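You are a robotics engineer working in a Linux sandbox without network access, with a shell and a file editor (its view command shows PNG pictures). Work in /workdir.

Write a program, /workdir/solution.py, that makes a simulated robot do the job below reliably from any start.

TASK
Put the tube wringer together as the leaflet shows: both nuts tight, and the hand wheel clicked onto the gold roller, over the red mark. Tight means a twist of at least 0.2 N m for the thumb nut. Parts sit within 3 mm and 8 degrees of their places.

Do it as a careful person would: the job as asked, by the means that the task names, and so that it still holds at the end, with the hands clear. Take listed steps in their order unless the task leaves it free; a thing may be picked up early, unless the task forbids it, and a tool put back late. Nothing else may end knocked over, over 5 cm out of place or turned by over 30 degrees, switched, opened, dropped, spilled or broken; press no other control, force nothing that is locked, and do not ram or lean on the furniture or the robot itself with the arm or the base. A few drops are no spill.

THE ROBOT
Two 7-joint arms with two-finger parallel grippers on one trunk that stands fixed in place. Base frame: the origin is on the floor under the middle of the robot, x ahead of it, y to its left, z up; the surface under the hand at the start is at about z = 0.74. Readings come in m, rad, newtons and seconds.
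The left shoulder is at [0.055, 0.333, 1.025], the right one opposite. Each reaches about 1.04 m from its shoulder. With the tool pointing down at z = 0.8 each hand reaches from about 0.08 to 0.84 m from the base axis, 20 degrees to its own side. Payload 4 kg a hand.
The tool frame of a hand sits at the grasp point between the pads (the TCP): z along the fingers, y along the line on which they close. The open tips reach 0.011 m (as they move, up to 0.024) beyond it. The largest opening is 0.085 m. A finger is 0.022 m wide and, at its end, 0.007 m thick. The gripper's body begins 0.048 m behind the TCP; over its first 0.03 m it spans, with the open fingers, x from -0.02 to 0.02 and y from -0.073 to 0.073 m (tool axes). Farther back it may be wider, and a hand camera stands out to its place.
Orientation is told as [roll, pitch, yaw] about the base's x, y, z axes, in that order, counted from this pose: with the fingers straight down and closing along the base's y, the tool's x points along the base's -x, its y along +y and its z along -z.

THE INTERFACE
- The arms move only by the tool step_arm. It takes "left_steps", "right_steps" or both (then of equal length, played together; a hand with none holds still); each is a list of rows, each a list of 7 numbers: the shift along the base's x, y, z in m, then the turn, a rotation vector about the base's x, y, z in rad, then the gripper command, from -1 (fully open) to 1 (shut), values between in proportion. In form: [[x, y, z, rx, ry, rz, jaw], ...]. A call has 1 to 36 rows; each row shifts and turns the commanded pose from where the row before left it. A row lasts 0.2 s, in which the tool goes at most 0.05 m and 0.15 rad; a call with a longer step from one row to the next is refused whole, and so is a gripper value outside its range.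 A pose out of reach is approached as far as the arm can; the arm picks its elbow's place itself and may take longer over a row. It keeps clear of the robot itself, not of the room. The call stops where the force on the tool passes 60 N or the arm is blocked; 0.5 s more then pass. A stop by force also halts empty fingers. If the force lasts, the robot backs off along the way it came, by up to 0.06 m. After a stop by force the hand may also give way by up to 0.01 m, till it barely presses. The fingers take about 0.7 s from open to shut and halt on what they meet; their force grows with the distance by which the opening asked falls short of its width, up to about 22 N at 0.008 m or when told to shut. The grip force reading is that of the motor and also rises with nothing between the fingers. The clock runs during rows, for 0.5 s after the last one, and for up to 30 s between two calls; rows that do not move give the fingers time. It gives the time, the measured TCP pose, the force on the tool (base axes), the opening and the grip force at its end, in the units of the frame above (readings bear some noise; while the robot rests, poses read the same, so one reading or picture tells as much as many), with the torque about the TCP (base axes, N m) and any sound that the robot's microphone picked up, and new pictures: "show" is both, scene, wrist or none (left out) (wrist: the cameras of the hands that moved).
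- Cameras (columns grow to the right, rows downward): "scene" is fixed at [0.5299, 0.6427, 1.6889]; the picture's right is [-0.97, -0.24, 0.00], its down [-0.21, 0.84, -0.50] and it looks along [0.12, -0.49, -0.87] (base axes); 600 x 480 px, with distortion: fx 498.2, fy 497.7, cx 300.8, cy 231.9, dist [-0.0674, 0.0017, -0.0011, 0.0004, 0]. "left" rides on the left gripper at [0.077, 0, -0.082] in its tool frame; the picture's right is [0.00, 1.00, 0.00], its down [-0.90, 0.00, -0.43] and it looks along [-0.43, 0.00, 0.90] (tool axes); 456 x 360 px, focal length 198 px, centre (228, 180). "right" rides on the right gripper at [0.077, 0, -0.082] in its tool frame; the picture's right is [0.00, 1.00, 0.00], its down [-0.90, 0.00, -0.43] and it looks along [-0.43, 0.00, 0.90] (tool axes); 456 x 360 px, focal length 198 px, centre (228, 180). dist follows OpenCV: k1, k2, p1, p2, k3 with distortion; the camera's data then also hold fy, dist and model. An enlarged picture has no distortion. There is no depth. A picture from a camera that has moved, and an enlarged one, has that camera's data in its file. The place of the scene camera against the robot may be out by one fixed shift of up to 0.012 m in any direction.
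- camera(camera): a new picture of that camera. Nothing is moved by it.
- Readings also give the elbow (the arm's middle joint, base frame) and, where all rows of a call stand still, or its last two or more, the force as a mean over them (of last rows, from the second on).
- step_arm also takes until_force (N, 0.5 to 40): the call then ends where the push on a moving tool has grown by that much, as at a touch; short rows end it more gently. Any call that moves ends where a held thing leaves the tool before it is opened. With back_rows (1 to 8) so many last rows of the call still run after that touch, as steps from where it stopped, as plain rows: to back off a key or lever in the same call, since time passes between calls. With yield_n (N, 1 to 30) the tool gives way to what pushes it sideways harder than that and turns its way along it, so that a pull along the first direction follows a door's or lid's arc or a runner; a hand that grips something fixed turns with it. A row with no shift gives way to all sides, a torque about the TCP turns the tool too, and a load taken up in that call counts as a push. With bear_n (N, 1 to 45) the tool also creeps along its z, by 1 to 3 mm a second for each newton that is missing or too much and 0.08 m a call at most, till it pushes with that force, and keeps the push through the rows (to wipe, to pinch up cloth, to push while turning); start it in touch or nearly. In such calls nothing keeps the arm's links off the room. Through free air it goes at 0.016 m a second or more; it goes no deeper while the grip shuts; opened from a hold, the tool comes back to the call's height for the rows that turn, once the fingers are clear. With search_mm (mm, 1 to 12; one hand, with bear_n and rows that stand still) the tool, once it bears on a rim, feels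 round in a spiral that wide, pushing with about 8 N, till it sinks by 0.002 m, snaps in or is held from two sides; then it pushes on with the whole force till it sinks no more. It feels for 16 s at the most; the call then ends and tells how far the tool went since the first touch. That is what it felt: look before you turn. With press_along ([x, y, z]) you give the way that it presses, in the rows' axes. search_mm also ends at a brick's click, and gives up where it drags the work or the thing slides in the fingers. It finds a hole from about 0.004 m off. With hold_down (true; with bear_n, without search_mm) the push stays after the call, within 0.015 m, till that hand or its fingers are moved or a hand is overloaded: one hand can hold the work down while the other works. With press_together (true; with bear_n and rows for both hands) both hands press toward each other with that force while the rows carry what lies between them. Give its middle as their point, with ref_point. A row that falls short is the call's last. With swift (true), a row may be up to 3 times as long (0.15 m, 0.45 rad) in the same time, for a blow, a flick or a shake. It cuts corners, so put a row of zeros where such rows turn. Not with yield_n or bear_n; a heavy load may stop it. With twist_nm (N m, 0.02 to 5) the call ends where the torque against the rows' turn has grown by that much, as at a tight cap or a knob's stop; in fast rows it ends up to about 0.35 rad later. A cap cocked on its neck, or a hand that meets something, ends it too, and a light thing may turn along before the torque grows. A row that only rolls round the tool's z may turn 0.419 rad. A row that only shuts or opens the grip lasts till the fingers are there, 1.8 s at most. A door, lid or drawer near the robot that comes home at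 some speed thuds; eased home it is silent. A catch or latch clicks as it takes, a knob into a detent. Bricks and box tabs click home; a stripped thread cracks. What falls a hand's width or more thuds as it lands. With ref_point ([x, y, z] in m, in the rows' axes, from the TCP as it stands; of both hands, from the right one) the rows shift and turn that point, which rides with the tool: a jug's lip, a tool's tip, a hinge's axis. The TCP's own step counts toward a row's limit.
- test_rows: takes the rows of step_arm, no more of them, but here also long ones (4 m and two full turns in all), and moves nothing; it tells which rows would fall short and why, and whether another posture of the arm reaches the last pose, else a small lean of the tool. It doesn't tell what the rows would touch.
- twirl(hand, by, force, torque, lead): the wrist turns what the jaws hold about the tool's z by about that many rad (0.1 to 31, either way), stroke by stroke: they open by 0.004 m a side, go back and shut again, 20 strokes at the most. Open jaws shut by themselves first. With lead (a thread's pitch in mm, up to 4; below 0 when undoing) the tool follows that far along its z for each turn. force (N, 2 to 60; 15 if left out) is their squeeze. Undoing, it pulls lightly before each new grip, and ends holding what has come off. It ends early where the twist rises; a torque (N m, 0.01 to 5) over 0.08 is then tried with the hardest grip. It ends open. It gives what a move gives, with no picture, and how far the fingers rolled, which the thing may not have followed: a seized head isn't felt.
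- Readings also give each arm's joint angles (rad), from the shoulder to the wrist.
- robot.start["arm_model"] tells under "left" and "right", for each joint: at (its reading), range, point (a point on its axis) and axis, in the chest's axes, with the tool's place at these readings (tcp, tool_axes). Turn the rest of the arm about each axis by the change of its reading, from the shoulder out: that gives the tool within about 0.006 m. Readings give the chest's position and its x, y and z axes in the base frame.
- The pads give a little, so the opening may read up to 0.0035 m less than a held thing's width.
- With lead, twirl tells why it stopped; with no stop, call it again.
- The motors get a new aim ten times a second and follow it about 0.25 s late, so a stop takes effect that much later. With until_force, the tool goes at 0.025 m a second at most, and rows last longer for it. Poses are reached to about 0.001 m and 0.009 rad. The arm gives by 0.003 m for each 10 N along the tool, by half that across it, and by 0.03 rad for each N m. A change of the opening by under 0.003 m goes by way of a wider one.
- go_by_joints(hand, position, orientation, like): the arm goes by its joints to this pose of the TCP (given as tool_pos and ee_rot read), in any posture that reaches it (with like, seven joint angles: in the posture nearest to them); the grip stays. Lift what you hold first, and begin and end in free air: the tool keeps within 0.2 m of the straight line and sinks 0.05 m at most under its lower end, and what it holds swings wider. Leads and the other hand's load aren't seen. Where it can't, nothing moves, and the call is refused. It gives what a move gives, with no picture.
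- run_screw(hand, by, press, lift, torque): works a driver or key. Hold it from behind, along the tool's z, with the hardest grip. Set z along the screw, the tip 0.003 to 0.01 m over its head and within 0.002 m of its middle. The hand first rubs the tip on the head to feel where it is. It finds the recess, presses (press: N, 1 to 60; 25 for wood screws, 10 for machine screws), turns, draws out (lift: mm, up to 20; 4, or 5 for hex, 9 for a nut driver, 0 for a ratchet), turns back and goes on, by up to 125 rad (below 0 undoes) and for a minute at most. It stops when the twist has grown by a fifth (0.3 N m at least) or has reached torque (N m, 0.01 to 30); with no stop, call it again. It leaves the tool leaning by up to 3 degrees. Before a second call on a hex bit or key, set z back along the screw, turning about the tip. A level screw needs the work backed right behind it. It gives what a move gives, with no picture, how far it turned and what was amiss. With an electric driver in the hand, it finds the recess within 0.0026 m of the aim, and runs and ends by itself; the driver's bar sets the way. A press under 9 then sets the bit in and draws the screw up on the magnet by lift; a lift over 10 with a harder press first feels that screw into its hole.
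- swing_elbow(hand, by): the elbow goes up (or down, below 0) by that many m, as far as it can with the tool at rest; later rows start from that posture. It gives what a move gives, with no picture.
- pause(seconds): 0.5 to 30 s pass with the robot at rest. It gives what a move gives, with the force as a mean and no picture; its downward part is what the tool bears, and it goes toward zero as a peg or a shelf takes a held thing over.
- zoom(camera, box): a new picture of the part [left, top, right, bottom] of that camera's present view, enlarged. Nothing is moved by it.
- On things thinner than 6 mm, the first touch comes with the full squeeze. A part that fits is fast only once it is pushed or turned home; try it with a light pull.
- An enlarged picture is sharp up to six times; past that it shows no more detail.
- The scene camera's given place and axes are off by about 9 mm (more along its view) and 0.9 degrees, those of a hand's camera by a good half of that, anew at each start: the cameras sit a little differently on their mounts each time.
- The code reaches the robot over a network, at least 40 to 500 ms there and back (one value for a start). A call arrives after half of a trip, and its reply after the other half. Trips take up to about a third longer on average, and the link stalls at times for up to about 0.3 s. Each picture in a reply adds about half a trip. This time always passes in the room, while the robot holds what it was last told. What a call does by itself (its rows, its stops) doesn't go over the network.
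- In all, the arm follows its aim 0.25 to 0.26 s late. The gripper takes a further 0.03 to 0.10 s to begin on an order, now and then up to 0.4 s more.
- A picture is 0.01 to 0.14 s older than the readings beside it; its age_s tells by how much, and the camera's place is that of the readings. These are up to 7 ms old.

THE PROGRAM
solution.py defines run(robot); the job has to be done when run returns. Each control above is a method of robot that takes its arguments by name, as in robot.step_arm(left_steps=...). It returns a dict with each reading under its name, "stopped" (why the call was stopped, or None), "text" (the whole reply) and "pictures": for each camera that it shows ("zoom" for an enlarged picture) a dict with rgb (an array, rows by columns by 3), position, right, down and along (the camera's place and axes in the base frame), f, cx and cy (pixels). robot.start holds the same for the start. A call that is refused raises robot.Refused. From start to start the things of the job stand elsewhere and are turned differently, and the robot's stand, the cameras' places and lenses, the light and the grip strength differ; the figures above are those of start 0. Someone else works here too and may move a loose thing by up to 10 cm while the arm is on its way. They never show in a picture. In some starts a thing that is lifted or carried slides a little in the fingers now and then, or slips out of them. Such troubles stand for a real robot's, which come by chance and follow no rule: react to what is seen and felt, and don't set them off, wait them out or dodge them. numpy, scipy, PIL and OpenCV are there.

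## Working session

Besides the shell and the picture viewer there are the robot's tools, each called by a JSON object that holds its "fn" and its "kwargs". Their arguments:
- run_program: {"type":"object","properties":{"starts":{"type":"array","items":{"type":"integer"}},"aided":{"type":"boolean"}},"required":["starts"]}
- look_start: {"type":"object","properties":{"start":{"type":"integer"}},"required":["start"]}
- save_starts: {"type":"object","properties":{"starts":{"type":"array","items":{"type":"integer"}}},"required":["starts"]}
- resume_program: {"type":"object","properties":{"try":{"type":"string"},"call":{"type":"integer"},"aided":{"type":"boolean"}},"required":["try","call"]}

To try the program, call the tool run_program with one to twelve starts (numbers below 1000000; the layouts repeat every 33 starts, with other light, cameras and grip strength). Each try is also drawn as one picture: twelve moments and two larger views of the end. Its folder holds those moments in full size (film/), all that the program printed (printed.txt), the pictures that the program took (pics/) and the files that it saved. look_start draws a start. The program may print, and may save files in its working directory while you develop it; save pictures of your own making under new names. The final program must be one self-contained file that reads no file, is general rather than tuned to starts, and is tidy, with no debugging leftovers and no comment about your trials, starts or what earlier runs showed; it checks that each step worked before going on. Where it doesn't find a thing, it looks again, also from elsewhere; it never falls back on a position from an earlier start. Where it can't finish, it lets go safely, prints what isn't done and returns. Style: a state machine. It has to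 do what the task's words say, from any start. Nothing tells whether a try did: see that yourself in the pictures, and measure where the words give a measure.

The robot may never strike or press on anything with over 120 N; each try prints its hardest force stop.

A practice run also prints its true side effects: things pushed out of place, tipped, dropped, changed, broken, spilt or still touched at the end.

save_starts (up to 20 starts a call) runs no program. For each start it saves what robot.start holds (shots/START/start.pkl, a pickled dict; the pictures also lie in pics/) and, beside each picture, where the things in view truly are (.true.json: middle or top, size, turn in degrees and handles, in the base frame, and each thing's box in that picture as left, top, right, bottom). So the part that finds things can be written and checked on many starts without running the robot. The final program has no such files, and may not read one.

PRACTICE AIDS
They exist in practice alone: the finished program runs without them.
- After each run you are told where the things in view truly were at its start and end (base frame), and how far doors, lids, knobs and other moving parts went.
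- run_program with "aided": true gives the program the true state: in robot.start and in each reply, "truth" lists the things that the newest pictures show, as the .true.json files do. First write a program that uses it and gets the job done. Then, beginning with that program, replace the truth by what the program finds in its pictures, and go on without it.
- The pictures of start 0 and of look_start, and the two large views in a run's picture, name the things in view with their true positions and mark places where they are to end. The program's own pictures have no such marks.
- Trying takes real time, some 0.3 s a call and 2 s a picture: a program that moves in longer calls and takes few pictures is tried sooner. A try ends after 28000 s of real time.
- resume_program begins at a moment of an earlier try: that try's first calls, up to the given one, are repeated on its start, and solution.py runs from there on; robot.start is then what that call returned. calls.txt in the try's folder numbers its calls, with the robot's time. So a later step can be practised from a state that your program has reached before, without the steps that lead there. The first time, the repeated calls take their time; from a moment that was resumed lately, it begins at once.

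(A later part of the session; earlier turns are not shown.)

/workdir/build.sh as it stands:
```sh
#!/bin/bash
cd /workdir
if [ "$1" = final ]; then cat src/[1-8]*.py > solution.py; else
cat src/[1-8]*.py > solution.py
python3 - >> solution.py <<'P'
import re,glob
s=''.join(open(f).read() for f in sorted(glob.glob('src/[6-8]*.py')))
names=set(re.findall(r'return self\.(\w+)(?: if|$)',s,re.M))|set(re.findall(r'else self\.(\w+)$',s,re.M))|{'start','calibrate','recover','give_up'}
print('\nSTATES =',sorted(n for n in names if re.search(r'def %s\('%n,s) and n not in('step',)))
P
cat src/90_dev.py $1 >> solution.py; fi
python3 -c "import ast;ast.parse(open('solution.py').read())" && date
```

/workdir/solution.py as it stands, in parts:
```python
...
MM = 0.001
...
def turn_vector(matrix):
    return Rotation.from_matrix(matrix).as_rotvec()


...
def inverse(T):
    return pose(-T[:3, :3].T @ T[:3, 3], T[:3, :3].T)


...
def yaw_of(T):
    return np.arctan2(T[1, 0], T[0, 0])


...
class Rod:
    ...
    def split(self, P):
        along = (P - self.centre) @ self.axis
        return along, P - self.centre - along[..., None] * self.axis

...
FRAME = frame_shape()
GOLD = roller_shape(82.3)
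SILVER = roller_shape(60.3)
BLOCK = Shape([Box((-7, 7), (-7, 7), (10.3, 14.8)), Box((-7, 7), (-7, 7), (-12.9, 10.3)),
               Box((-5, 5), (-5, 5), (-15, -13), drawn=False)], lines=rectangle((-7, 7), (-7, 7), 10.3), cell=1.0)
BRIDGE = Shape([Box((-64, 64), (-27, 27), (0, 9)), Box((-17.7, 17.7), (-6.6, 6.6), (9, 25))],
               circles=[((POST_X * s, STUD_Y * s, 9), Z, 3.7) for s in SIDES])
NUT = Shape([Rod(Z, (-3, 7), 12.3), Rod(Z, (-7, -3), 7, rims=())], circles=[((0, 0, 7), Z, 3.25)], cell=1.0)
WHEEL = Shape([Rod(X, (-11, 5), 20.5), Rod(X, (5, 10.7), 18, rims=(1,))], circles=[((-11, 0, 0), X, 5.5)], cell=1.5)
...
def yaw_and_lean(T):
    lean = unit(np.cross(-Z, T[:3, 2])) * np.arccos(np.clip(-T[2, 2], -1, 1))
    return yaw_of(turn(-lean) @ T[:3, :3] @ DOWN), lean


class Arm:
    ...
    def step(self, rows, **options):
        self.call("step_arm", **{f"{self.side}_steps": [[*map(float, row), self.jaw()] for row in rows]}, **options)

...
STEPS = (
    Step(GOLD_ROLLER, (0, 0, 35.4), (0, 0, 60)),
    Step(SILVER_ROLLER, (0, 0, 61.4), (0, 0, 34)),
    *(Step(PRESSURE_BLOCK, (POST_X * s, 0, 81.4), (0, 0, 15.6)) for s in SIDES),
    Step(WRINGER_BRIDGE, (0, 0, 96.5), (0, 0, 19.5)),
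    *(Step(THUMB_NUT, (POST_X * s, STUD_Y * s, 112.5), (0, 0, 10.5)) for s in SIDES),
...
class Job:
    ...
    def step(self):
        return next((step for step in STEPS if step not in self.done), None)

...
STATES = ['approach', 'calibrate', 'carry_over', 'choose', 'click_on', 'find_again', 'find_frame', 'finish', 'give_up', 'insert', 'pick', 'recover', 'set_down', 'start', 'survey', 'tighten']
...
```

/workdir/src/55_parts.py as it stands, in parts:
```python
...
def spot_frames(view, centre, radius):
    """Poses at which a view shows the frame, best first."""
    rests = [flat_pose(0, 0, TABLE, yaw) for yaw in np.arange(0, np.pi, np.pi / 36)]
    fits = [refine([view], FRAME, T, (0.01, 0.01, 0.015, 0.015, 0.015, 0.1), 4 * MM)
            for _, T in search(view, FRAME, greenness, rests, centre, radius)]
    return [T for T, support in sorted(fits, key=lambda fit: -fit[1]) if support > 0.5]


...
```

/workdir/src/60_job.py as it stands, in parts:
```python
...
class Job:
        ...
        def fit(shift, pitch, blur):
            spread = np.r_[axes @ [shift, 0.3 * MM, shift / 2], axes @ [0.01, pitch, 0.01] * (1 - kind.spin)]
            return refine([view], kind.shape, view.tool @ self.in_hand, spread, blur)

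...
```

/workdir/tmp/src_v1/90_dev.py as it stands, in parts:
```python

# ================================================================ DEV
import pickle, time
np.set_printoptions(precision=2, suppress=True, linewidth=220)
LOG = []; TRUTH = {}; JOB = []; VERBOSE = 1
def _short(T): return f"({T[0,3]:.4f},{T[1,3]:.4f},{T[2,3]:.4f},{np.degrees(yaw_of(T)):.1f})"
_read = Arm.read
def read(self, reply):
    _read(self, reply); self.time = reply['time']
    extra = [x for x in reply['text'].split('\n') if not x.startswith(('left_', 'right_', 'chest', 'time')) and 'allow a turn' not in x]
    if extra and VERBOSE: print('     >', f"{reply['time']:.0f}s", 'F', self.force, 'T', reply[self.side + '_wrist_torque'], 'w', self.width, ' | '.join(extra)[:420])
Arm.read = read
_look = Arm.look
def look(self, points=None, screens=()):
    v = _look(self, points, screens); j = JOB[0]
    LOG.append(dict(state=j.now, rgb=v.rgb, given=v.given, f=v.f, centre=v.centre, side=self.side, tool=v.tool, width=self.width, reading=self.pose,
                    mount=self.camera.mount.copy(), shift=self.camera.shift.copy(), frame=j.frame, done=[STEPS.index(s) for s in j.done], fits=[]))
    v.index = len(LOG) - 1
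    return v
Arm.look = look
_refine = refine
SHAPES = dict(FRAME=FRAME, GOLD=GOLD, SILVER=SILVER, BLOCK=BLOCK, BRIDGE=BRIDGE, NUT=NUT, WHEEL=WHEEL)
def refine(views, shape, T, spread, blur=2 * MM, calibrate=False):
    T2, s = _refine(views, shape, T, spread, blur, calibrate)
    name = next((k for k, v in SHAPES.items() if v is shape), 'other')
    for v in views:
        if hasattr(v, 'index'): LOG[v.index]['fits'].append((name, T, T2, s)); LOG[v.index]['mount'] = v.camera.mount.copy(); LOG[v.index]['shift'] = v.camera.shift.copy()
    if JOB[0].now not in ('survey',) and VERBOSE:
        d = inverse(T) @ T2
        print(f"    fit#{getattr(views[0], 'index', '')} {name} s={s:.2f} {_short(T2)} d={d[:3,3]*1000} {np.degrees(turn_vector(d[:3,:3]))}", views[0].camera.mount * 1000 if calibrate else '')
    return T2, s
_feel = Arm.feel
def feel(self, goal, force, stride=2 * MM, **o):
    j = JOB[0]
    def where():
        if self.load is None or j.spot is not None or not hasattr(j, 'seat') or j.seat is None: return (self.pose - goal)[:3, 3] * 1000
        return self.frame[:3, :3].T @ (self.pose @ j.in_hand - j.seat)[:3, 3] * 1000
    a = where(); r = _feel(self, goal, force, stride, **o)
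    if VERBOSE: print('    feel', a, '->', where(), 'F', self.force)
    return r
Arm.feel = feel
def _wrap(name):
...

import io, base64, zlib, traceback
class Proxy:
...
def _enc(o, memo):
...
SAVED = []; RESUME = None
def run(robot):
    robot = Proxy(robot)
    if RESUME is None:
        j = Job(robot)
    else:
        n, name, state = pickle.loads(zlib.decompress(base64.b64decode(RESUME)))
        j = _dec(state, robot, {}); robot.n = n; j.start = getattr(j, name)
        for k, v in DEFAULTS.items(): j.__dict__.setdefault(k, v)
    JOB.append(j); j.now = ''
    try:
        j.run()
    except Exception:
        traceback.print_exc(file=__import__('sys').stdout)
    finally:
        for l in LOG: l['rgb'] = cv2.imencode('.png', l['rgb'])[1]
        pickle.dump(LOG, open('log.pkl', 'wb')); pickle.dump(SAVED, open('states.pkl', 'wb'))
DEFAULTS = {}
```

```bash
cd /workdir && python3 - <<'E'
p='/workdir/src/55_parts.py'; s=open(p).read()
s=s.replace("rests, centre, radius)]\n    return [T for T, support in sorted(fits, key=lambda fit: -fit[1]) if support > 0.5]","rests, centre, radius, 5)]\n    return [T for T, support in sorted(fits, key=lambda fit: -fit[1]) if support > 0.55]")
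open(p,'w').write(s)
p='/workdir/src/90_dev.py'; s=open(p).read()
tail=s[s.index('import io, base64'):]
head='''
# ================================================================ DEV
import pickle, time, re, builtins
np.set_printoptions(precision=2, suppress=True, linewidth=220)
LOG = []; JOB = []; LINES = []
def say(*a): LINES.append(' '.join(str(x) for x in a))
def print(*a, **k): say(*a); builtins.print(f"[{len(SAVED) - 1}]", *a, **k)
def _short(T): return f"({T[0,3]:.4f},{T[1,3]:.4f},{T[2,3]:.4f},{np.degrees(yaw_of(T)):.1f})"
_read = Arm.read
def read(self, reply):
    _read(self, reply); self.time = reply['time']
    extra = ' | '.join(x for x in reply['text'].split('\\n') if not x.startswith(('left_', 'right_', 'chest', 'time')) and 'allow a turn' not in x)
    extra = re.sub(r'the force on the tool changed by as much.*?tool got', 'TOUCH', extra)
    if extra: say('     >', f"{reply['time']:.0f}s", 'F', self.force, 'T', reply[self.side + '_wrist_torque'], 'w', self.width, _short(self.pose), extra[:420])
Arm.read = read
_look = Arm.look
def look(self, points=None, screens=()):
    v = _look(self, points, screens); j = JOB[0]; truth = self.robot.last.get('truth')
    LOG.append(dict(state=j.now, rgb=v.rgb, given=v.given, f=v.f, centre=v.centre, side=self.side, tool=v.tool, width=self.width, reading=self.pose, truth=truth,
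                    mount=self.camera.mount.copy(), shift=self.camera.shift.copy(), frame=j.frame, done=[STEPS.index(s) for s in j.done], fits=[]))
    v.index = len(LOG) - 1
    if truth and j.now not in ('survey', 'calibrate', 'find_frame') and j.part:
        say(f'    view#{v.index} true', [(t['centre'], t['yaw']) for t in truth if j.part.kind.name in t['name']])
    return v
Arm.look = look
_refine = refine
SHAPES = dict(FRAME=FRAME, GOLD=GOLD, SILVER=SILVER, BLOCK=BLOCK, BRIDGE=BRIDGE, NUT=NUT, WHEEL=WHEEL)
def refine(views, shape, T, spread, blur=2 * MM, calibrate=False):
    T2, s = _refine(views, shape, T, spread, blur, calibrate)
    name = next((k for k, v in SHAPES.items() if v is shape), 'other')
    for v in views:
        if hasattr(v, 'index'): LOG[v.index]['fits'].append((name, T, T2, s)); LOG[v.index]['mount'] = v.camera.mount.copy(); LOG[v.index]['shift'] = v.camera.shift.copy()
    if JOB[0].now not in ('survey', 'approach', 'find_frame'):
        d = inverse(T) @ T2
        say(f"    fit#{getattr(views[0], 'index', '')} {name} s={s:.2f} {_short(T2)} d={d[:3,3]*1000} {np.degrees(turn_vector(d[:3,:3]))}", views[0].camera.mount * 1000 if calibrate else '')
    return T2, s
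_spot = spot_parts
def spot_parts(views, *a, **k):
    r = _spot(views, *a, **k)
    if JOB[0].now != 'survey': say(f'    spot#{views[0].index}', '; '.join(f"{p.score:.2f} {_short(p.pose)}" for p in r))
    return r
_feel = Arm.feel
def feel(self, goal, force, stride=2 * MM, **o):
    j = JOB[0]
    def where():
        if self.load is None or j.spot is not None or j.seat is None: return (self.pose - goal)[:3, 3] * 1000
        return self.frame[:3, :3].T @ (self.pose @ j.in_hand - j.seat)[:3, 3] * 1000
    a = where(); r = _feel(self, goal, force, stride, **o)
    say('    feel', a, '->', where(), 'F', self.force)
    return r
Arm.feel = feel
def _wrap(name):
    f = getattr(Job, name)
    def g(self, *a, **k):
        old = getattr(self, 'now', ''); self.now = name; t = time.process_time()
        if not old: SAVED.append((self.robot.n, name, _enc(self, set())))
        number = len(SAVED) - 1
        try:
            return f(self, *a, **k)
        finally:
            info = ''
            if name in ('survey',): info = '; '.join(f"{p.kind.name} {p.score:.2f} {_short(p.pose)}" for p in self.loose)
            if name == 'choose' and self.step and self.grasp and self.grasp.arm: info = f"{self.step.kind.name} {self.grasp.arm.side} cost {self.grasp.cost:.2f} lean {np.degrees(np.linalg.norm(yaw_and_lean(self.grasp.tool)[1])):.0f} spot {None if self.spot is None else _short(self.spot)}"
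            if name in ('pick', 'carry_over'): a_ = self.arm or self.arms[1]; info = f"w {a_.width} q {a_.joints}"
            say(f"[{number}] {name} t={max(a.time for a in self.arms):.0f} cpu={time.process_time()-t:.1f} {info}"); self.now = old
    setattr(Job, name, g)
for _n in STATES: _wrap(_n)
'''
tail=tail.replace("traceback.print_exc(file=__import__('sys').stdout)","print(traceback.format_exc())").replace("pickle.dump(SAVED, open('states.pkl', 'wb'))","pickle.dump(SAVED, open('states.pkl', 'wb')); open('dev.txt', 'w').write('\\n'.join(LINES) + '\\n')")
open(p,'w').write(head+tail)
E
./build.sh && grep -n "^STATES" solution.py
```

```text
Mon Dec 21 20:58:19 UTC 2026
1294:STATES = ['approach', 'calibrate', 'carry_over', 'choose', 'find_frame', 'finish', 'give_up', 'insert', 'pick', 'recover', 'release', 'set_down', 'start', 'survey', 'tighten']
```

```bash
cd /workdir && cat > build.sh <<'E'
#!/bin/bash
cd /workdir
cat src/[1-8]*.py > solution.py
if [ "$1" != final ]; then cat src/90_dev.py $1 >> solution.py; fi
python3 -c "import ast;ast.parse(open('solution.py').read())" && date
E
sed -i "s/^for _n in STATES: _wrap(_n)/for _n in 'start find_frame calibrate survey choose approach pick set_down carry_over insert tighten click_on release inspect recover give_up finish'.split():\n    if hasattr(Job, _n): _wrap(_n)/" src/90_dev.py && ./build.sh && python3 -m pyflakes solution.py 2>/dev/null | head
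```

```text
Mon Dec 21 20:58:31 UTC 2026
```

{"fn": "run_program", "kwargs": {"starts": [0,2,3,4,5,6,7,8,10,12,13,16], "aided": true}}

```text
start 0: the program ran to its end; ended at 1530 s after 412 calls; force stops 0; side effects: none; picture: runs/010_start0/film.png
truly, at the start (base frame, m): gold roller middle [0.626, -0.156, 0.761], turned 26.0 degrees; silver roller middle [0.692, -0.158, 0.761], turned -4.0 degrees; pressure block middle [0.723, 0.283, 0.755], turned 16.0 degrees; pressure block middle [0.805, 0.317, 0.755], turned 85.0 degrees; wringer bridge middle [0.659, 0.436, 0.752], turned -76.0 degrees; hand wheel middle [0.764, -0.172, 0.769], turned 169.0 degrees; thumb nut middle [0.638, 0.254, 0.747], turned 119.0 degrees; thumb nut middle [0.847, 0.045, 0.747], turned -11.0 degrees; blue painting middle [0.626, -0.45, 0.748], turned -86.0 degrees
truly, at the end (base frame, m): gold roller middle [0.716, 0.114, 0.775], turned 0.0 degrees; silver roller middle [0.716, 0.125, 0.801], turned 0.0 degrees; pressure block middle [0.716, 0.176, 0.821], turned 90.0 degrees; pressure block middle [0.716, 0.074, 0.821], turned 90.0 degrees; wringer bridge middle [0.717, 0.126, 0.849], turned 90.0 degrees; hand wheel middle [0.764, -0.172, 0.769], turned 169.0 degrees; thumb nut middle [0.697, 0.176, 0.853], turned -177.0 degrees; thumb nut middle [0.735, 0.074, 0.853], turned -84.0 degrees; roller rest middle [0.697, -0.159, 0.746], turned -101.0 degrees; blue painting middle [0.626, -0.45, 0.748], turned -86.0 degrees; green painting middle [0.756, -0.45, 0.748], turned -93.0 degrees
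[47] Trouble: no room to fit the thumb nut
[55] Trouble: the thumb nut does not come tight
[58] Trouble: no thumb nut was seen
[61] Trouble: no way to take the thumb nut to its place
[64] Trouble: no thumb nut was seen
[67] Trouble: no thumb nut was seen
[70] Trouble: no way to take the thumb nut to its place
[73] Trouble: no thumb nut was seen
[76] Trouble: no thumb nut was seen
[79] Trouble: no way to take the thumb nut to its place
[82] Trouble: no thumb nut was seen
[84] Trouble: the arm fell short
[87] Trouble: no way to take the thumb nut to its place
[90] Trouble: no thumb nut was seen
[93] Trouble: no thumb nut was seen
[96] Trouble: no way to take the thumb nut to its place

start 2: the program ran to its end; ended at 862 s after 194 calls; force stops 0; side effects: none; picture: runs/010_start2/film.png
truly, at the start (base frame, m): gold roller middle [0.597, -0.257, 0.761], turned 72.0 degrees; silver roller middle [0.644, -0.211, 0.761], turned 42.0 degrees; pressure block middle [0.448, -0.043, 0.755], turned 54.0 degrees; pressure block middle [0.733, 0.022, 0.755], turned -156.0 degrees; wringer bridge middle [0.575, 0.311, 0.752], turned -32.0 degrees; hand wheel middle [0.704, -0.17, 0.769], turned -145.0 degrees; thumb nut middle [0.496, -0.024, 0.747], turned 27.0 degrees; thumb nut middle [0.505, 0.045, 0.747], turned -168.0 degrees
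truly, at the end (base frame, m): gold roller middle [0.617, 0.015, 0.775], turned 0.0 degrees; silver roller middle [0.617, 0.025, 0.801], turned 0.0 degrees; pressure block middle [0.616, 0.076, 0.821], turned -90.0 degrees; pressure block middle [0.616, -0.026, 0.821], turned -180.0 degrees; wringer bridge middle [0.616, 0.025, 0.849], turned -90.0 degrees; hand wheel middle [0.617, -0.053, 0.775], turned 180.0 degrees; thumb nut middle [0.635, -0.026, 0.853], turned -129.0 degrees; thumb nut middle [0.597, 0.076, 0.853], turned 1.0 degrees; blue painting middle [0.526, -0.55, 0.748], turned -86.0 degrees; green painting middle [0.656, -0.55, 0.748], turned -93.0 degrees; crimson swatch middle [0.604, 0.677, 0.75], turned -96.0 degrees

start 3: the program ran to its end; ended at 1160 s after 221 calls; force stops 0; side effects: none; picture: runs/010_start3/film.png
truly, at the start (base frame, m): gold roller middle [0.399, -0.234, 0.761], turned 38.0 degrees; silver roller middle [0.464, -0.222, 0.761], turned 8.0 degrees; pressure block middle [0.4, 0.248, 0.755], turned -162.0 degrees; pressure block middle [0.325, 0.068, 0.755], turned 91.0 degrees; wringer bridge middle [0.545, 0.273, 0.752], turned 17.0 degrees; hand wheel middle [0.537, -0.222, 0.769], turned -180.0 degrees; thumb nut middle [0.616, 0.007, 0.747], turned 146.0 degrees; thumb nut middle [0.643, -0.075, 0.747], turned -51.0 degrees; roller rest middle [0.469, -0.222, 0.746], turned -90.0 degrees; tube wringer leaflet middle [0.805, 0.094, 0.873], turned -96.0 degrees
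truly, at the end (base frame, m): gold roller middle [0.517, -0.037, 0.775], turned 0.0 degrees; silver roller middle [0.516, -0.026, 0.801], turned 0.0 degrees; pressure block middle [0.516, 0.026, 0.821], turned 180.0 degrees; pressure block middle [0.516, -0.076, 0.821], turned 90.0 degrees; wringer bridge middle [0.517, -0.026, 0.849], turned -90.0 degrees; hand wheel middle [0.517, -0.105, 0.775], turned 180.0 degrees; thumb nut middle [0.497, 0.026, 0.853], turned -171.0 degrees; thumb nut middle [0.535, -0.076, 0.853], turned -78.0 degrees; blue painting middle [0.426, -0.6, 0.748], turned -86.0 degrees; crimson swatch middle [0.504, 0.628, 0.75], turned -96.0 degrees; green painting middle [0.556, -0.6, 0.748], turned -93.0 degrees; navy swatch middle [0.573, 0.629, 0.75], turned -96.0 degrees; mint swatch middle [0.504, 0.713, 0.75], turned -90.0 degrees; roller rest middle [0.469, -0.222, 0.746], turned -90.0 degrees; orange swatch middle [0.635, 0.626, 0.75], turned -94.0 degrees

start 4: the program ran to its end; ended at 1241 s after 419 calls; force stops 0; side effects: none; picture: runs/010_start4/film.png
truly, at the start (base frame, m): gold roller middle [0.504, -0.199, 0.761], turned 16.0 degrees; silver roller middle [0.568, -0.213, 0.761], turned -14.0 degrees; pressure block middle [0.452, 0.199, 0.755], turned 105.0 degrees; pressure block middle [0.628, 0.197, 0.755], turned -19.0 degrees; wringer bridge middle [0.483, 0.348, 0.752], turned 0.0 degrees; hand wheel middle [0.636, -0.24, 0.769], turned 158.0 degrees; thumb nut middle [0.473, 0.036, 0.747], turned 138.0 degrees; thumb nut middle [0.762, 0.167, 0.747], turned 30.0 degrees; roller rest middle [0.573, -0.215, 0.746], turned -112.0 degrees
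truly, at the end (base frame, m): gold roller middle [0.566, 0.013, 0.775], turned 0.0 degrees; silver roller middle [0.567, 0.024, 0.801], turned 0.0 degrees; pressure block middle [0.566, 0.076, 0.821], turned 0.0 degrees; pressure block middle [0.566, -0.026, 0.821], turned 90.0 degrees; wringer bridge middle [0.567, 0.025, 0.849], turned -90.0 degrees; hand wheel middle [0.636, -0.24, 0.769], turned 158.0 degrees; thumb nut middle [0.431, -0.023, 0.752], turned -125.0 degrees; thumb nut middle [0.547, 0.076, 0.853], turned -17.0 degrees; roller rest middle [0.573, -0.215, 0.746], turned -112.0 degrees; blue painting middle [0.476, -0.55, 0.748], turned -86.0 degrees; green painting middle [0.606, -0.55, 0.748], turned -93.0 degrees
[36] Trouble: the part left the fingers
[41] Trouble: the fingers met something on the way to the thumb nut
[46] Trouble: the fingers met something on the way to the thumb nut
[51] Trouble: the fingers met something on the way to the thumb nut
[56] Trouble: the fingers met something on the way to the thumb nut
[61] Trouble: the fingers met something on the way to the thumb nut
[66] Trouble: the fingers met something on the way to the thumb nut
[71] Trouble: the fingers met something on the way to the thumb nut
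[76] Trouble: the arm fell short
[78] Trouble: the part left the fingers
[82] Trouble: the thumb nut is not where it was seen
[84] Trouble: the arm fell short
[94] Trouble: no thumb nut was seen
[97] Trouble: no thumb nut was seen
[100] Trouble: no thumb nut was seen
[103] Trouble: no thumb nut was seen

start 5: the program ran to its end; ended at 792 s after 205 calls; force stops 0; side effects: none; picture: runs/010_start5/film.png
truly, at the start (base frame, m): gold roller middle [0.587, -0.14, 0.761], turned 38.0 degrees; silver roller middle [0.652, -0.128, 0.761], turned 9.0 degrees; pressure block middle [0.621, -0.02, 0.755], turned -23.0 degrees; pressure block middle [0.784, 0.24, 0.755], turned 171.0 degrees; wringer bridge middle [0.859, 0.404, 0.752], turned 121.0 degrees; hand wheel middle [0.725, -0.126, 0.769], turned -179.0 degrees; thumb nut middle [0.524, 0.1, 0.747], turned -88.0 degrees; thumb nut middle [0.595, 0.252, 0.747], turned 85.0 degrees; roller rest middle [0.657, -0.128, 0.746], turned -89.0 degrees
truly, at the end (base frame, m): gold roller middle [0.667, 0.113, 0.775], turned 0.0 degrees; silver roller middle [0.667, 0.124, 0.801], turned 0.0 degrees; pressure block middle [0.666, 0.176, 0.821], turned 0.0 degrees; pressure block middle [0.666, 0.074, 0.821], turned 180.0 degrees; wringer bridge middle [0.665, 0.126, 0.849], turned 90.0 degrees; hand wheel middle [0.667, 0.045, 0.775], turned 180.0 degrees; thumb nut middle [0.647, 0.176, 0.853], turned -41.0 degrees; thumb nut middle [0.685, 0.074, 0.853], turned 54.0 degrees; blue painting middle [0.576, -0.45, 0.748], turned -86.0 degrees

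start 6: the program ran to its end; ended at 1234 s after 462 calls; force stops 0; side effects: wring nut2 is still touched; picture: runs/010_start6/film.png
truly, at the start (base frame, m): gold roller middle [0.474, -0.208, 0.761], turned 50.0 degrees; silver roller middle [0.536, -0.184, 0.761], turned 20.0 degrees; pressure block middle [0.672, 0.117, 0.755], turned 162.0 degrees; pressure block middle [0.685, 0.166, 0.755], turned 137.0 degrees; wringer bridge middle [0.566, 0.225, 0.752], turned -159.0 degrees; hand wheel middle [0.607, -0.168, 0.769], turned -168.0 degrees; thumb nut middle [0.484, 0.058, 0.747], turned 105.0 degrees; thumb nut middle [0.673, 0.01, 0.747], turned 11.0 degrees; roller rest middle [0.54, -0.183, 0.746], turned -78.0 degrees
truly, at the end (base frame, m): gold roller middle [0.566, 0.014, 0.775], turned 180.0 degrees; silver roller middle [0.566, 0.024, 0.801], turned 179.0 degrees; pressure block middle [0.566, 0.076, 0.821], turned -180.0 degrees; pressure block middle [0.566, -0.026, 0.821], turned 90.0 degrees; wringer bridge middle [0.566, 0.024, 0.849], turned 90.0 degrees; hand wheel middle [0.607, -0.168, 0.769], turned -168.0 degrees; thumb nut middle [0.484, 0.058, 0.747], turned 105.0 degrees; thumb nut middle [0.547, 0.076, 0.853], turned -31.0 degrees; roller rest middle [0.54, -0.183, 0.746], turned -78.0 degrees; blue painting middle [0.476, -0.55, 0.748], turned -86.0 degrees; tube wringer leaflet middle [0.874, -0.003, 0.873], turned -91.0 degrees; green painting middle [0.606, -0.55, 0.748], turned -93.0 degrees
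[46] Trouble: the fingers met something on the way to the thumb nut
[51] Trouble: the fingers met something on the way to the thumb nut
[56] Trouble: the fingers met something on the way to the thumb nut
[61] Trouble: the fingers met something on the way to the thumb nut
[66] Trouble: the fingers met something on the way to the thumb nut
[71] Trouble: the fingers met something on the way to the thumb nut
[76] Trouble: the fingers met something on the way to the thumb nut
[81] Trouble: the fingers met something on the way to the thumb nut
[86] Trouble: the fingers met something on the way to the thumb nut
[91] Trouble: the fingers met something on the way to the thumb nut
[96] Trouble: the fingers met something on the way to the thumb nut
[101] Trouble: the fingers met something on the way to the thumb nut
[106] Trouble: the fingers met something on the way to the thumb nut
[111] Trouble: the fingers met something on the way to the thumb nut
[116] Trouble: the fingers met something on the way to the thumb nut
[121] Trouble: the fingers met something on the way to the thumb nut

start 7: the program ran to its end; ended at 996 s after 314 calls; force stops 0; side effects: none; picture: runs/010_start7/film.png
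truly, at the start (base frame, m): gold roller middle [0.629, -0.214, 0.761], turned 35.0 degrees; silver roller middle [0.695, -0.206, 0.761], turned 6.0 degrees; pressure block middle [0.412, -0.044, 0.755], turned 132.0 degrees; pressure block middle [0.529, -0.079, 0.755], turned -33.0 degrees; wringer bridge middle [0.624, 0.214, 0.752], turned -7.0 degrees; hand wheel middle [0.768, -0.208, 0.769], turned 178.0 degrees; thumb nut middle [0.753, 0.1, 0.747], turned 101.0 degrees; thumb nut middle [0.776, 0.163, 0.747], turned -7.0 degrees
truly, at the end (base frame, m): gold roller middle [0.617, -0.037, 0.775], turned 0.0 degrees; silver roller middle [0.616, -0.026, 0.801], turned 0.0 degrees; pressure block middle [0.616, 0.025, 0.821], turned 0.0 degrees; pressure block middle [0.616, -0.077, 0.821], turned 0.0 degrees; wringer bridge middle [0.615, -0.024, 0.849], turned 90.0 degrees; hand wheel middle [0.617, -0.105, 0.775], turned -180.0 degrees; thumb nut middle [0.635, -0.076, 0.853], turned 109.0 degrees; thumb nut middle [0.597, 0.026, 0.853], turned -119.0 degrees; blue painting middle [0.526, -0.6, 0.748], turned -86.0 degrees; crimson swatch middle [0.604, 0.627, 0.75], turned -96.0 degrees
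[36] Trouble: the part left the fingers
[48] Trouble: the fingers missed the thumb nut
[54] Trouble: the part left the fingers
[60] Trouble: the part left the fingers

start 8: the program ran to its end; ended at 747 s after 205 calls; force stops 0; side effects: none; picture: runs/010_start8/film.png
truly, at the start (base frame, m): gold roller middle [0.297, -0.693, 0.761], turned 26.0 degrees; silver roller middle [0.362, -0.695, 0.761], turned -4.0 degrees; pressure block middle [0.522, -0.643, 0.755], turned -10.0 degrees; pressure block middle [0.55, -0.293, 0.755], turned 132.0 degrees; wringer bridge middle [0.673, -0.267, 0.752], turned 77.0 degrees; hand wheel middle [0.434, -0.71, 0.769], turned 168.0 degrees; thumb nut middle [0.403, -0.376, 0.747], turned -132.0 degrees; thumb nut middle [0.392, -0.504, 0.747], turned 57.0 degrees; roller rest middle [0.367, -0.696, 0.746], turned -102.0 degrees
truly, at the end (base frame, m): gold roller middle [0.481, -0.531, 0.775], turned 132.0 degrees; silver roller middle [0.489, -0.523, 0.801], turned 132.0 degrees; pressure block middle [0.453, -0.56, 0.821], turned -45.0 degrees; pressure block middle [0.525, -0.487, 0.821], turned 45.0 degrees; wringer bridge middle [0.489, -0.524, 0.849], turned -135.0 degrees; hand wheel middle [0.433, -0.579, 0.775], turned 135.0 degrees; thumb nut middle [0.511, -0.474, 0.853], turned 52.0 degrees; thumb nut middle [0.466, -0.573, 0.853], turned 179.0 degrees; roller rest middle [0.367, -0.696, 0.746], turned -102.0 degrees

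start 10: the program ran to its end; ended at 736 s after 205 calls; force stops 0; side effects: none; picture: runs/010_start10/film.png
truly, at the start (base frame, m): gold roller middle [0.549, -0.348, 0.761], turned 65.0 degrees; silver roller middle [0.602, -0.309, 0.761], turned 35.0 degrees; pressure block middle [0.71, 0.019, 0.755], turned 146.0 degrees; pressure block middle [0.644, 0.064, 0.755], turned -19.0 degrees; wringer bridge middle [0.496, 0.147, 0.752], turned 116.0 degrees; hand wheel middle [0.667, -0.275, 0.769], turned -153.0 degrees; thumb nut middle [0.436, -0.155, 0.747], turned 90.0 degrees; thumb nut middle [0.667, -0.005, 0.747], turned -86.0 degrees; roller rest middle [0.606, -0.306, 0.746], turned -63.0 degrees
truly, at the end (base frame, m): gold roller middle [0.565, -0.087, 0.775], turned 179.0 degrees; silver roller middle [0.566, -0.076, 0.801], turned 179.0 degrees; pressure block middle [0.566, -0.127, 0.821], turned 90.0 degrees; pressure block middle [0.566, -0.025, 0.821], turned -90.0 degrees; wringer bridge middle [0.565, -0.074, 0.849], turned 90.0 degrees; hand wheel middle [0.565, -0.155, 0.775], turned 180.0 degrees; thumb nut middle [0.585, -0.126, 0.853], turned 118.0 degrees; thumb nut middle [0.547, -0.024, 0.853], turned 95.0 degrees; crimson swatch middle [0.554, 0.577, 0.75], turned -96.0 degrees; blue painting middle [0.476, -0.65, 0.748], turned -86.0 degrees; mint swatch middle [0.554, 0.662, 0.75], turned -90.0 degrees; navy swatch middle [0.623, 0.578, 0.75], turned -96.0 degrees; roller rest middle [0.606, -0.306, 0.746], turned -63.0 degrees; green painting middle [0.606, -0.65, 0.748], turned -93.0 degrees; violet swatch middle [0.622, 0.661, 0.75], turned -85.0 degrees

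start 12: the program ran to its end; ended at 759 s after 195 calls; force stops 0; side effects: none; picture: runs/010_start12/film.png
truly, at the start (base frame, m): gold roller middle [0.489, -0.312, 0.761], turned 50.0 degrees; silver roller middle [0.55, -0.288, 0.761], turned 20.0 degrees; pressure block middle [0.732, 0.03, 0.755], turned -85.0 degrees; pressure block middle [0.836, 0.277, 0.755], turned -40.0 degrees; wringer bridge middle [0.488, 0.246, 0.752], turned -64.0 degrees; hand wheel middle [0.622, -0.272, 0.769], turned -168.0 degrees; thumb nut middle [0.51, -0.03, 0.747], turned -39.0 degrees; thumb nut middle [0.74, 0.074, 0.747], turned 116.0 degrees; roller rest middle [0.555, -0.287, 0.746], turned -78.0 degrees
truly, at the end (base frame, m): gold roller middle [0.616, -0.037, 0.775], turned 159.0 degrees; silver roller middle [0.617, -0.026, 0.801], turned 163.0 degrees; pressure block middle [0.616, 0.025, 0.821], turned -90.0 degrees; pressure block middle [0.616, -0.076, 0.821], turned 0.0 degrees; wringer bridge middle [0.616, -0.026, 0.849], turned -90.0 degrees; hand wheel middle [0.616, -0.105, 0.775], turned 180.0 degrees; thumb nut middle [0.597, 0.026, 0.853], turned 100.0 degrees; thumb nut middle [0.635, -0.076, 0.853], turned 77.0 degrees; blue painting middle [0.526, -0.6, 0.748], turned -86.0 degrees; roller rest middle [0.555, -0.287, 0.746], turned -78.0 degrees; crimson swatch middle [0.604, 0.627, 0.75], turned -96.0 degrees

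start 13: the program ran to its end; ended at 705 s after 176 calls; force stops 0; side effects: none; picture: runs/010_start13/film.png
truly, at the start (base frame, m): gold roller middle [0.274, -0.1, 0.761], turned 7.0 degrees; silver roller middle [0.336, -0.124, 0.761], turned -23.0 degrees; pressure block middle [0.577, 0.109, 0.755], turned -133.0 degrees; pressure block middle [0.365, 0.33, 0.755], turned -151.0 degrees; wringer bridge middle [0.56, 0.285, 0.752], turned -70.0 degrees; hand wheel middle [0.399, -0.161, 0.769], turned 149.0 degrees; thumb nut middle [0.501, 0.03, 0.747], turned 76.0 degrees; thumb nut middle [0.568, 0.042, 0.747], turned 67.0 degrees; roller rest middle [0.34, -0.126, 0.746], turned -120.0 degrees; tube wringer leaflet middle [0.749, 0.077, 0.873], turned -98.0 degrees
truly, at the end (base frame, m): gold roller middle [0.416, 0.063, 0.775], turned 1.0 degrees; silver roller middle [0.416, 0.074, 0.801], turned 1.0 degrees; pressure block middle [0.416, 0.024, 0.821], turned 180.0 degrees; pressure block middle [0.416, 0.126, 0.821], turned -180.0 degrees; wringer bridge middle [0.416, 0.075, 0.849], turned -90.0 degrees; hand wheel middle [0.416, -0.005, 0.775], turned 180.0 degrees; thumb nut middle [0.397, 0.126, 0.853], turned 168.0 degrees; thumb nut middle [0.435, 0.024, 0.853], turned 146.0 degrees; blue painting middle [0.326, -0.5, 0.748], turned -86.0 degrees; green painting middle [0.456, -0.5, 0.748], turned -93.0 degrees; crimson swatch middle [0.404, 0.727, 0.75], turned -96.0 degrees; navy swatch middle [0.473, 0.728, 0.75], turned -96.0 degrees; orange swatch middle [0.535, 0.726, 0.75], turned -94.0 degrees

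start 16: the program ran to its end; ended at 559 s after 308 calls; force stops 0; side effects: wring block2 is still touched; picture: runs/010_start16/film.png
truly, at the start (base frame, m): gold roller middle [0.622, -0.167, 0.761], turned 24.0 degrees; silver roller middle [0.688, -0.171, 0.761], turned -6.0 degrees; pressure block middle [0.544, 0.158, 0.755], turned 95.0 degrees; pressure block middle [0.529, -0.041, 0.755], turned 19.0 degrees; wringer bridge middle [0.69, 0.271, 0.752], turned 29.0 degrees; hand wheel middle [0.759, -0.188, 0.769], turned 166.0 degrees; thumb nut middle [0.541, 0.073, 0.747], turned 125.0 degrees; thumb nut middle [0.762, 0.047, 0.747], turned -131.0 degrees; roller rest middle [0.692, -0.172, 0.746], turned -104.0 degrees
truly, at the end (base frame, m): gold roller middle [0.666, 0.013, 0.775], turned 0.0 degrees; silver roller middle [0.667, 0.026, 0.801], turned 0.0 degrees; pressure block middle [0.666, 0.076, 0.821], turned 90.0 degrees; pressure block middle [0.516, -0.026, 0.774], turned -90.0 degrees; wringer bridge middle [0.69, 0.271, 0.752], turned 29.0 degrees; hand wheel middle [0.758, -0.188, 0.769], turned 166.0 degrees; thumb nut middle [0.541, 0.073, 0.747], turned 125.0 degrees; thumb nut middle [0.762, 0.047, 0.747], turned -131.0 degrees; roller rest middle [0.692, -0.172, 0.746], turned -104.0 degrees; tube wringer leaflet middle [0.969, 0.036, 0.873], turned -83.0 degrees
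[24] Trouble: no room to fit the pressure block
[30] Trouble: no room to fit the pressure block
[36] Trouble: no room to fit the pressure block
[40] Trouble: the pressure block is not where it was seen
[43] Trouble: no pressure block was seen
[49] Trouble: no room to fit the pressure block
[55] Trouble: no room to fit the pressure block
[61] Trouble: no room to fit the pressure block
[67] Trouble: no room to fit the pressure block
[73] Trouble: no room to fit the pressure block
[79] Trouble: no room to fit the pressure block
[85] Trouble: no room to fit the pressure block
[91] Trouble: no room to fit the pressure block
[97] Trouble: no room to fit the pressure block
[103] Trouble: no room to fit the pressure block
[109] Trouble: no room to fit the pressure block
```

```bash
cd /workdir && cat > seg.sh <<'E'
#!/bin/bash
# seg.sh RUN START FROM TO : dev log between two states
f=$(ls -d /workdir/runs/$(printf %03d $1)_start$2)/dev.txt
awk -v a=$3 -v b=$4 'BEGIN{on=(a==0)} {if(on)print} /^\[[0-9]+\] [a-z_]+ t=/{n=substr($1,2)+0; if(n>=a-1)on=1; if(n>=b)exit}' $f | cut -c1-${5:-230}
E
chmod +x seg.sh; echo == 0; ./seg.sh 10 0 44 58; echo == 6; ./seg.sh 10 6 44 46; echo == 16; ./seg.sh 10 16 21 26
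```

```text
== 0
[44] choose t=669 cpu=0.3 thumb nut right cost 1.47 lean 6 spot None
    view#44 true [([0.697, 0.176, 0.853], -177.0), ([0.604, 0.026, 0.747], 31.0)]
    view#45 true [([0.697, 0.176, 0.853], -177.0), ([0.604, 0.026, 0.747], 31.0)]
    spot#45 0.90 (0.6040,0.0265,0.7470,-0.0)
[45] approach t=676 cpu=0.4 
    feel [ 2.27 -0.23 28.45] -> [ 0.87  1.37 -0.65] F [0.6 0.4 0.5]
[46] pick t=684 cpu=0.0 w 0.0245 q [ 0.29  1.19 -0.72  0.87  0.58  1.27  1.55]
[47] carry_over t=684 cpu=0.0 w 0.0245 q [ 0.29  1.19 -0.72  0.87  0.58  1.27  1.55]
Trouble: no room to fit the thumb nut
[48] recover t=684 cpu=0.1 
    view#46 true [([0.697, 0.176, 0.853], -177.0), ([0.607, 0.023, 0.762], 28.0)]
    fit#46 NUT s=0.78 (0.6071,0.0228,0.7614,-45.3) d=[ 0.88  0.2  -0.12] [-0.29  0.73 -0.  ] 
    fit#46 NUT s=0.80 (0.6072,0.0228,0.7612,-45.3) d=[ 0.98  0.2  -0.33] [-0.28  1.07 -0.  ] 
     > 688s F [-0.5  0.  -0.1] T [-0.03, -0.01, 0.0] w 0.0245 (0.6071,0.0236,0.7693,135.3) stopped in row 10 (right hand): TOUCH
    feel [ 1.24 -1.93 20.47] -> [0.24 0.17 5.97] F [-0.5  0.  -0.1]
[49] set_down t=691 cpu=0.3 
[50] choose t=697 cpu=0.3 thumb nut left cost 1.68 lean 6 spot None
    view#47 true [([0.697, 0.176, 0.853], -177.0), ([0.606, 0.025, 0.747], 28.0)]
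    view#48 true [([0.697, 0.176, 0.853], -177.0), ([0.606, 0.025, 0.747], 28.0)]
    spot#48 0.90 (0.6063,0.0248,0.7470,0.0)
[51] approach t=703 cpu=0.4 
    feel [-1.64 -0.48 26.25] -> [ 1.66 -0.08  0.45] F [-0.1 -0.2  0.1]
[52] pick t=710 cpu=0.0 w 0.0257 q [ 0.63  1.02  0.16  1.05 -0.04  1.11 -1.84]
[53] carry_over t=714 cpu=0.1 w 0.0257 q [ 0.33  1.11 -0.14  0.52  0.14  1.42 -0.14]
    view#49 true [([0.697, 0.176, 0.853], -177.0), ([0.735, 0.073, 0.871], -62.0)]
    fit#49 NUT s=0.74 (0.7355,0.0728,0.8705,164.8) d=[ 0.22  0.17 -0.15] [-0.1   0.64 -0.  ] 
    fit#49 NUT s=0.76 (0.7353,0.0728,0.8701,164.8) d=[ 0.36  0.18 -0.57] [-0.12  1.17 -0.  ] 
     > 717s F [-1.4 -2.3  0.5] T [0.08, 0.01, 0.01] w 0.0257 (0.7343,0.0740,0.8813,-15.2) stopped in row 7 (left hand): TOUCH
    feel [-0.37 -0.1  12.33] -> [ 0.01 -0.28  6.94] F [-1.4 -2.3  0.5]
[54] insert t=717 cpu=0.2 
     > 779s F [0.  0.6 0.9] T [0.04, 0.0, 0.0] w 0.0391 (0.7335,0.0757,0.8805,174.7) fingers rolled: 15.533 | strokes: 6
     > 850s F [ 0.7 -0.3  0.7] T [-0.01, 0.05, 0.01] w 0.0381 (0.7330,0.0749,0.8795,174.4) fingers rolled: 15.708 | strokes: 6
     > 926s F [ 0.5 -0.3  0.4] T [0.04, -0.03, 0.02] w 0.0382 (0.7330,0.0747,0.8798,-80.3) fingers rolled: 10.734 | strokes: 7
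     > 968s F [-0.1  0.3  0.1] T [0.0, 0.01, 0.02] w 0.0 (0.7332,0.0759,0.8854,-19.4) fingers rolled: 2.897 | strokes: 4 | stopped: the grip shut on nothing
     > 970s F [ 0.2  0.  -0.2] T [-0.02, -0.01, 0.02] w 0.0 (0.7333,0.0760,0.8854,-19.4) fingers rolled: 0.0 | strokes: 0 | stopped: the jaws are shut, and hold nothing
     > 972s F [ 0.   0.4 -0.6] T [0.01, 0.0, -0.03] w 0.0 (0.7333,0.0760,0.8854,-19.4) fingers rolled: 0.0 | strokes: 0 | stopped: the jaws are shut, and hold nothing
     > 974s F [-0.4 -0.3 -0.1] T [-0.02, 0.03, 0.0] w 0.0 (0.7333,0.0760,0.8854,-19.4) fingers rolled: 0.0 | strokes: 0 | stopped: the jaws are shut, and hold nothing
[55] tighten t=974 cpu=0.1 
Trouble: the thumb nut does not come tight
[56] recover t=976 cpu=0.0 
[57] survey t=1007 cpu=17.3 hand wheel 0.82 (0.7641,-0.1751,0.7608,-101.8)
[58] choose t=1007 cpu=0.0 thumb nut left cost 1.68 lean 6 spot None
== 6
[44] choose t=480 cpu=1.0 thumb nut left cost 0.14 lean 0 spot None
    view#41 true [([0.484, 0.058, 0.747], 105.0), ([0.547, 0.076, 0.853], -31.0)]
    view#42 true [([0.484, 0.058, 0.747], 105.0), ([0.547, 0.076, 0.853], -31.0)]
    spot#42 0.90 (0.4835,0.0579,0.7470,-0.0)
[45] approach t=486 cpu=0.8 
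     > 490s F [0.2 0.4 1.6] T [0.05, -0.12, 0.01] w 0.0428 (0.4839,0.0566,0.7769,-149.9) stopped in row 6 (left hand): TOUCH
    feel [ 0.51  0.01 28.37] -> [ 0.41 -1.29  9.47] F [0.2 0.4 1.6]
[46] pick t=490 cpu=0.0 w 0.0428 q [ 0.26  0.86 -0.53  1.63  0.56  0.81  1.58]
== 16
[21] choose t=201 cpu=0.7 pressure block right cost 0.17 lean 6 spot None
    view#23 true [([0.666, 0.076, 0.821], 90.0), ([0.529, -0.041, 0.755], 19.0)]
    view#24 true [([0.666, 0.076, 0.821], 90.0), ([0.529, -0.041, 0.755], 19.0)]
    spot#24 0.68 (0.5287,-0.0412,0.7550,18.9); 0.39 (0.5323,-0.0536,0.7550,18.5); 0.32 (0.5351,-0.0196,0.7550,27.6)
[22] approach t=207 cpu=0.7 
    feel [ 0.87 -1.63 28.12] -> [ 1.07 -0.23 -0.48] F [-0.3  0.3  0. ]
[23] pick t=214 cpu=0.0 w 0.0139 q [ 0.48  0.81 -0.01  1.46 -0.12  0.85 -1.65]
[24] carry_over t=214 cpu=0.0 w 0.0139 q [ 0.48  0.81 -0.01  1.46 -0.12  0.85 -1.65]
Trouble: no room to fit the pressure block
[25] recover t=214 cpu=0.1 
    view#25 true [([0.666, 0.076, 0.821], 90.0), ([0.516, -0.024, 0.773], -180.0)]
    fit#25 BLOCK s=0.67 (0.5156,-0.0235,0.7723,-90.2) d=[-0.32 -0.03 -0.07] [-0.05 -0.76  0.1 ] 
    fit#25 BLOCK s=0.68 (0.5156,-0.0233,0.7725,-90.2) d=[-0.51 -0.03  0.19] [-0.06 -1.12  0.1 ] 
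     > 223s F [ 0.9 -0.2  0.3] T [-0.01, 0.01, -0.02] w 0.0139 (0.5156,-0.0232,0.7839,90.1) stopped in row 10 (right hand): TOUCH
    feel [-0.25  1.45 23.11] -> [-0.35  0.65  5.61] F [ 0.9 -0.2  0.3]
[26] set_down t=225 cpu=0.2 
```

```bash
cd /workdir; echo == 4; ./seg.sh 10 4 33 41; echo == 7; ./seg.sh 10 7 33 66 | grep -v "view#\|choose t"
```

```text
== 4
[33] choose t=293 cpu=1.8 thumb nut left cost 0.14 lean 0 spot None
    view#35 true [([0.473, 0.036, 0.747], 138.0), ([0.762, 0.167, 0.747], 30.0)]
    view#36 true [([0.473, 0.036, 0.747], 138.0), ([0.762, 0.167, 0.747], 30.0)]
    spot#36 0.93 (0.4734,0.0367,0.7470,-0.0)
[34] approach t=301 cpu=0.3 
    feel [-0.72  0.87 28.07] -> [ 0.68 -2.23 -2.33] F [ 0.8  0.  -0.4]
[35] pick t=308 cpu=0.0 w 0.0248 q [ 0.21  0.9  -0.7   1.6   0.7   0.91  1.44]
     > 312s F [ 0.  -0.1  0.2] T [-0.05, -0.01, 0.0] w 0.0001 (0.5133,0.0576,0.9027,-66.1) heard: thud | stopped in row 17 (left hand): the held thing left the tool; the commanded pose is now the measured one
[36] carry_over t=312 cpu=0.1 w 0.0001 q [ 0.29  0.69 -0.44  1.41  0.31  1.11  0.38]
Trouble: the part left the fingers
[37] recover t=315 cpu=0.0 
[38] survey t=344 cpu=15.3 thumb nut 1.13 (0.4989,0.0497,0.7470,0.0); thumb nut 1.03 (0.7623,0.1665,0.7470,0.0); hand wheel 0.78 (0.6360,-0.2419,0.7608,-111.9)
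[39] choose t=344 cpu=3.2 thumb nut left cost 0.33 lean 0 spot None
    view#43 true [([0.499, 0.05, 0.747], -166.0), ([0.762, 0.167, 0.747], 30.0)]
    view#44 true [([0.499, 0.05, 0.747], -166.0), ([0.762, 0.167, 0.747], 30.0)]
    spot#44 0.89 (0.4994,0.0502,0.7470,-0.0); 0.16 (0.5032,0.0740,0.7470,-0.0)
[40] approach t=360 cpu=0.8 
     > 364s F [-0.3 -0.4 -0.6] T [0.02, -0.04, 0.03] w 0.0433 (0.5003,0.0495,0.7726,-165.0) stopped in row 7 (left hand): TOUCH
    feel [ 1.75  0.13 30.17] -> [ 0.95 -0.67  5.17] F [-0.3 -0.4 -0.6]
[41] pick t=364 cpu=0.0 w 0.0433 q [ 0.15  0.96 -0.74  1.56  0.78  0.92  1.71]
== 7
    fit#33 FRAME s=0.71 (0.6161,-0.0246,0.7400,-90.0) d=[ 0.17 -0.02  0.  ] [ 0.    0.   -0.09] [-3.53  4.98 10.7  -1.01 11.15 -3.89]
[33] calibrate t=304 cpu=1.2 
    spot#38 0.95 (0.7528,0.1007,0.7470,-0.0)
[34] approach t=312 cpu=0.4 
    feel [ 0.57  0.43 29.53] -> [-0.03  0.63  0.13] F [0.  0.2 1. ]
[35] pick t=318 cpu=0.0 w 0.0251 q [ 0.23  1.31 -0.45  0.42  0.42  1.4   0.38]
     > 320s F [-1.4 -3.   0.5] T [0.32, -0.13, 0.03] w 0.0001 (0.6494,0.0508,0.8998,-34.8) stopped in row 8 (left hand): the held thing left the tool; the commanded pose is now the measured one
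[36] carry_over t=320 cpu=0.3 w 0.0001 q [ 0.26  0.93 -0.47  0.94  0.39  1.27 -0.03]
Trouble: the part left the fingers
[37] recover t=322 cpu=0.0 
[38] survey t=351 cpu=17.1 thumb nut 0.98 (0.7760,0.1633,0.7470,0.0); thumb nut 0.98 (0.7899,0.0609,0.7470,-0.0); hand wheel 0.82 (0.7688,-0.2130,0.7608,-91.4)
    spot#46 0.97 (0.7756,0.1635,0.7470,0.0)
[40] approach t=363 cpu=0.4 
    feel [-0.32  1.67 28.03] -> [ 1.48 -0.83  0.03] F [-0.4 -0.7  0. ]
[41] pick t=370 cpu=0.0 w 0.0246 q [ 0.14  1.34 -0.5   0.37  0.46  1.43  0.47]
[42] carry_over t=374 cpu=0.0 w 0.0246 q [ 0.18  1.01 -0.83  0.97  0.63  1.39  1.52]
    fit#47 NUT s=0.78 (0.5996,0.0260,0.8708,44.9) d=[ 0.22 -0.07 -0.07] [0.04 0.58 0.  ] 
    fit#47 NUT s=0.78 (0.5996,0.0260,0.8708,44.9) d=[ 0.15 -0.06 -0.01] [0.06 0.93 0.  ] 
     > 377s F [-0.1  0.3  0.5] T [0.02, 0.01, 0.01] w 0.0246 (0.5983,0.0272,0.8808,-135.0) stopped in row 7 (left hand): TOUCH
    feel [ 0.12  0.39 12.12] -> [-0.12  0.79  6.92] F [-0.1  0.3  0.5]
[43] insert t=377 cpu=0.2 
     > 436s F [-0.1  0.6 -0.6] T [-0.02, 0.02, 0.01] w 0.038 (0.5975,0.0265,0.8800,144.7) fingers rolled: 13.963 | strokes: 5
     > 508s F [ 0.4  0.1 -0.2] T [0.02, 0.03, 0.0] w 0.038 (0.5979,0.0266,0.8796,154.0) fingers rolled: 15.533 | strokes: 6
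     > 561s F [-0.6  0.4  1.3] T [-0.01, -0.01, -0.02] w 0.0376 (0.5973,0.0262,0.8778,-124.4) fingers rolled: 8.779 | strokes: 5 | stopped: the twist at the wrist rose to the torque asked for
[44] tighten t=561 cpu=0.1 
    fit#48 NUT s=0.66 (0.5973,0.0264,0.8542,45.0) d=[ 0.17 -0.13  1.68] [-0.37  1.13  0.  ] 
[45] release t=563 cpu=0.2 
    spot#50 0.84 (0.7899,0.0604,0.7470,-0.0)
[47] approach t=573 cpu=0.3 
    feel [-7.56  3.42 26.98] -> [-0.66 -0.98  0.08] F [0.4 0.3 0.5]
[48] pick t=579 cpu=0.0 w 0.0001 q [ 0.28  1.14 -0.1   0.88  0.03  0.76  0.2 ]
Trouble: the fingers missed the thumb nut
[49] recover t=581 cpu=0.0 
[50] survey t=611 cpu=17.2 thumb nut 0.95 (0.7995,0.0553,0.7470,-0.0); hand wheel 0.78 (0.7687,-0.2121,0.7608,-91.7)
    spot#58 0.85 (0.7992,0.0554,0.7470,-0.0)
[52] approach t=624 cpu=0.4 
    feel [-10.83   5.41  26.02] -> [ 0.77 -0.69  0.22] F [-0.1 -1.3  0. ]
[53] pick t=631 cpu=0.0 w 0.0247 q [ 0.22  1.1  -0.23  1.    0.16  0.61  0.14]
     > 633s F [ 0.5  0.6 -0.2] T [-0.11, 0.05, -0.06] w 0.0001 (0.7733,0.0817,0.9058,-45.2) stopped in row 7 (left hand): the held thing left the tool; the commanded pose is now the measured one
[54] set_down t=633 cpu=0.1 
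Trouble: the part left the fingers
[55] recover t=635 cpu=0.0 
[56] survey t=665 cpu=17.2 thumb nut 1.06 (0.7592,0.0758,0.7470,-0.0); hand wheel 0.78 (0.7681,-0.2075,0.7688,-91.2)
    spot#66 0.87 (0.7587,0.0753,0.7470,0.0)
[58] approach t=677 cpu=0.4 
    feel [-1.4   0.85 27.45] -> [ 0.2   0.85 -1.25] F [ 0.1  0.2 -0.1]
[59] pick t=689 cpu=0.0 w 0.0255 q [ 0.29  1.28 -0.23  0.47  0.21  1.3   0.13]
     > 692s F [-0.7  0.1 -0.8] T [0.01, 0.0, 0.01] w 0.0003 (0.6324,-0.0754,0.8912,-59.6) heard: thud | stopped in row 9 (left hand): the held thing left the tool; the commanded pose is now the measured one
[60] carry_over t=692 cpu=0.1 w 0.0003 q [ 0.5   1.05 -0.35  0.67  0.27  1.35  0.33]
Trouble: the part left the fingers
[61] recover t=694 cpu=0.0 
[62] survey t=724 cpu=15.8 thumb nut 1.10 (0.6896,-0.0068,0.7470,0.0); hand wheel 0.82 (0.7691,-0.2134,0.7608,-91.6)
    spot#74 0.78 (0.6898,-0.0067,0.7470,0.0); 0.16 (0.6804,0.0154,0.7470,-0.0); 0.16 (0.6809,-0.0295,0.7470,0.0)
[64] approach t=739 cpu=1.0 
    feel [ 0.14  1.73 25.67] -> [-0.26 -0.87 -1.33] F [ 0.8 -0.2  0.4]
[65] pick t=746 cpu=0.0 w 0.0263 q [ 0.41  1.26 -0.25  0.52  0.24  1.38 -0.8 ]
[66] carry_over t=748 cpu=0.2 w 0.0263 q [ 0.3   0.91 -0.27  0.96  0.23  1.3  -1.06]
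```

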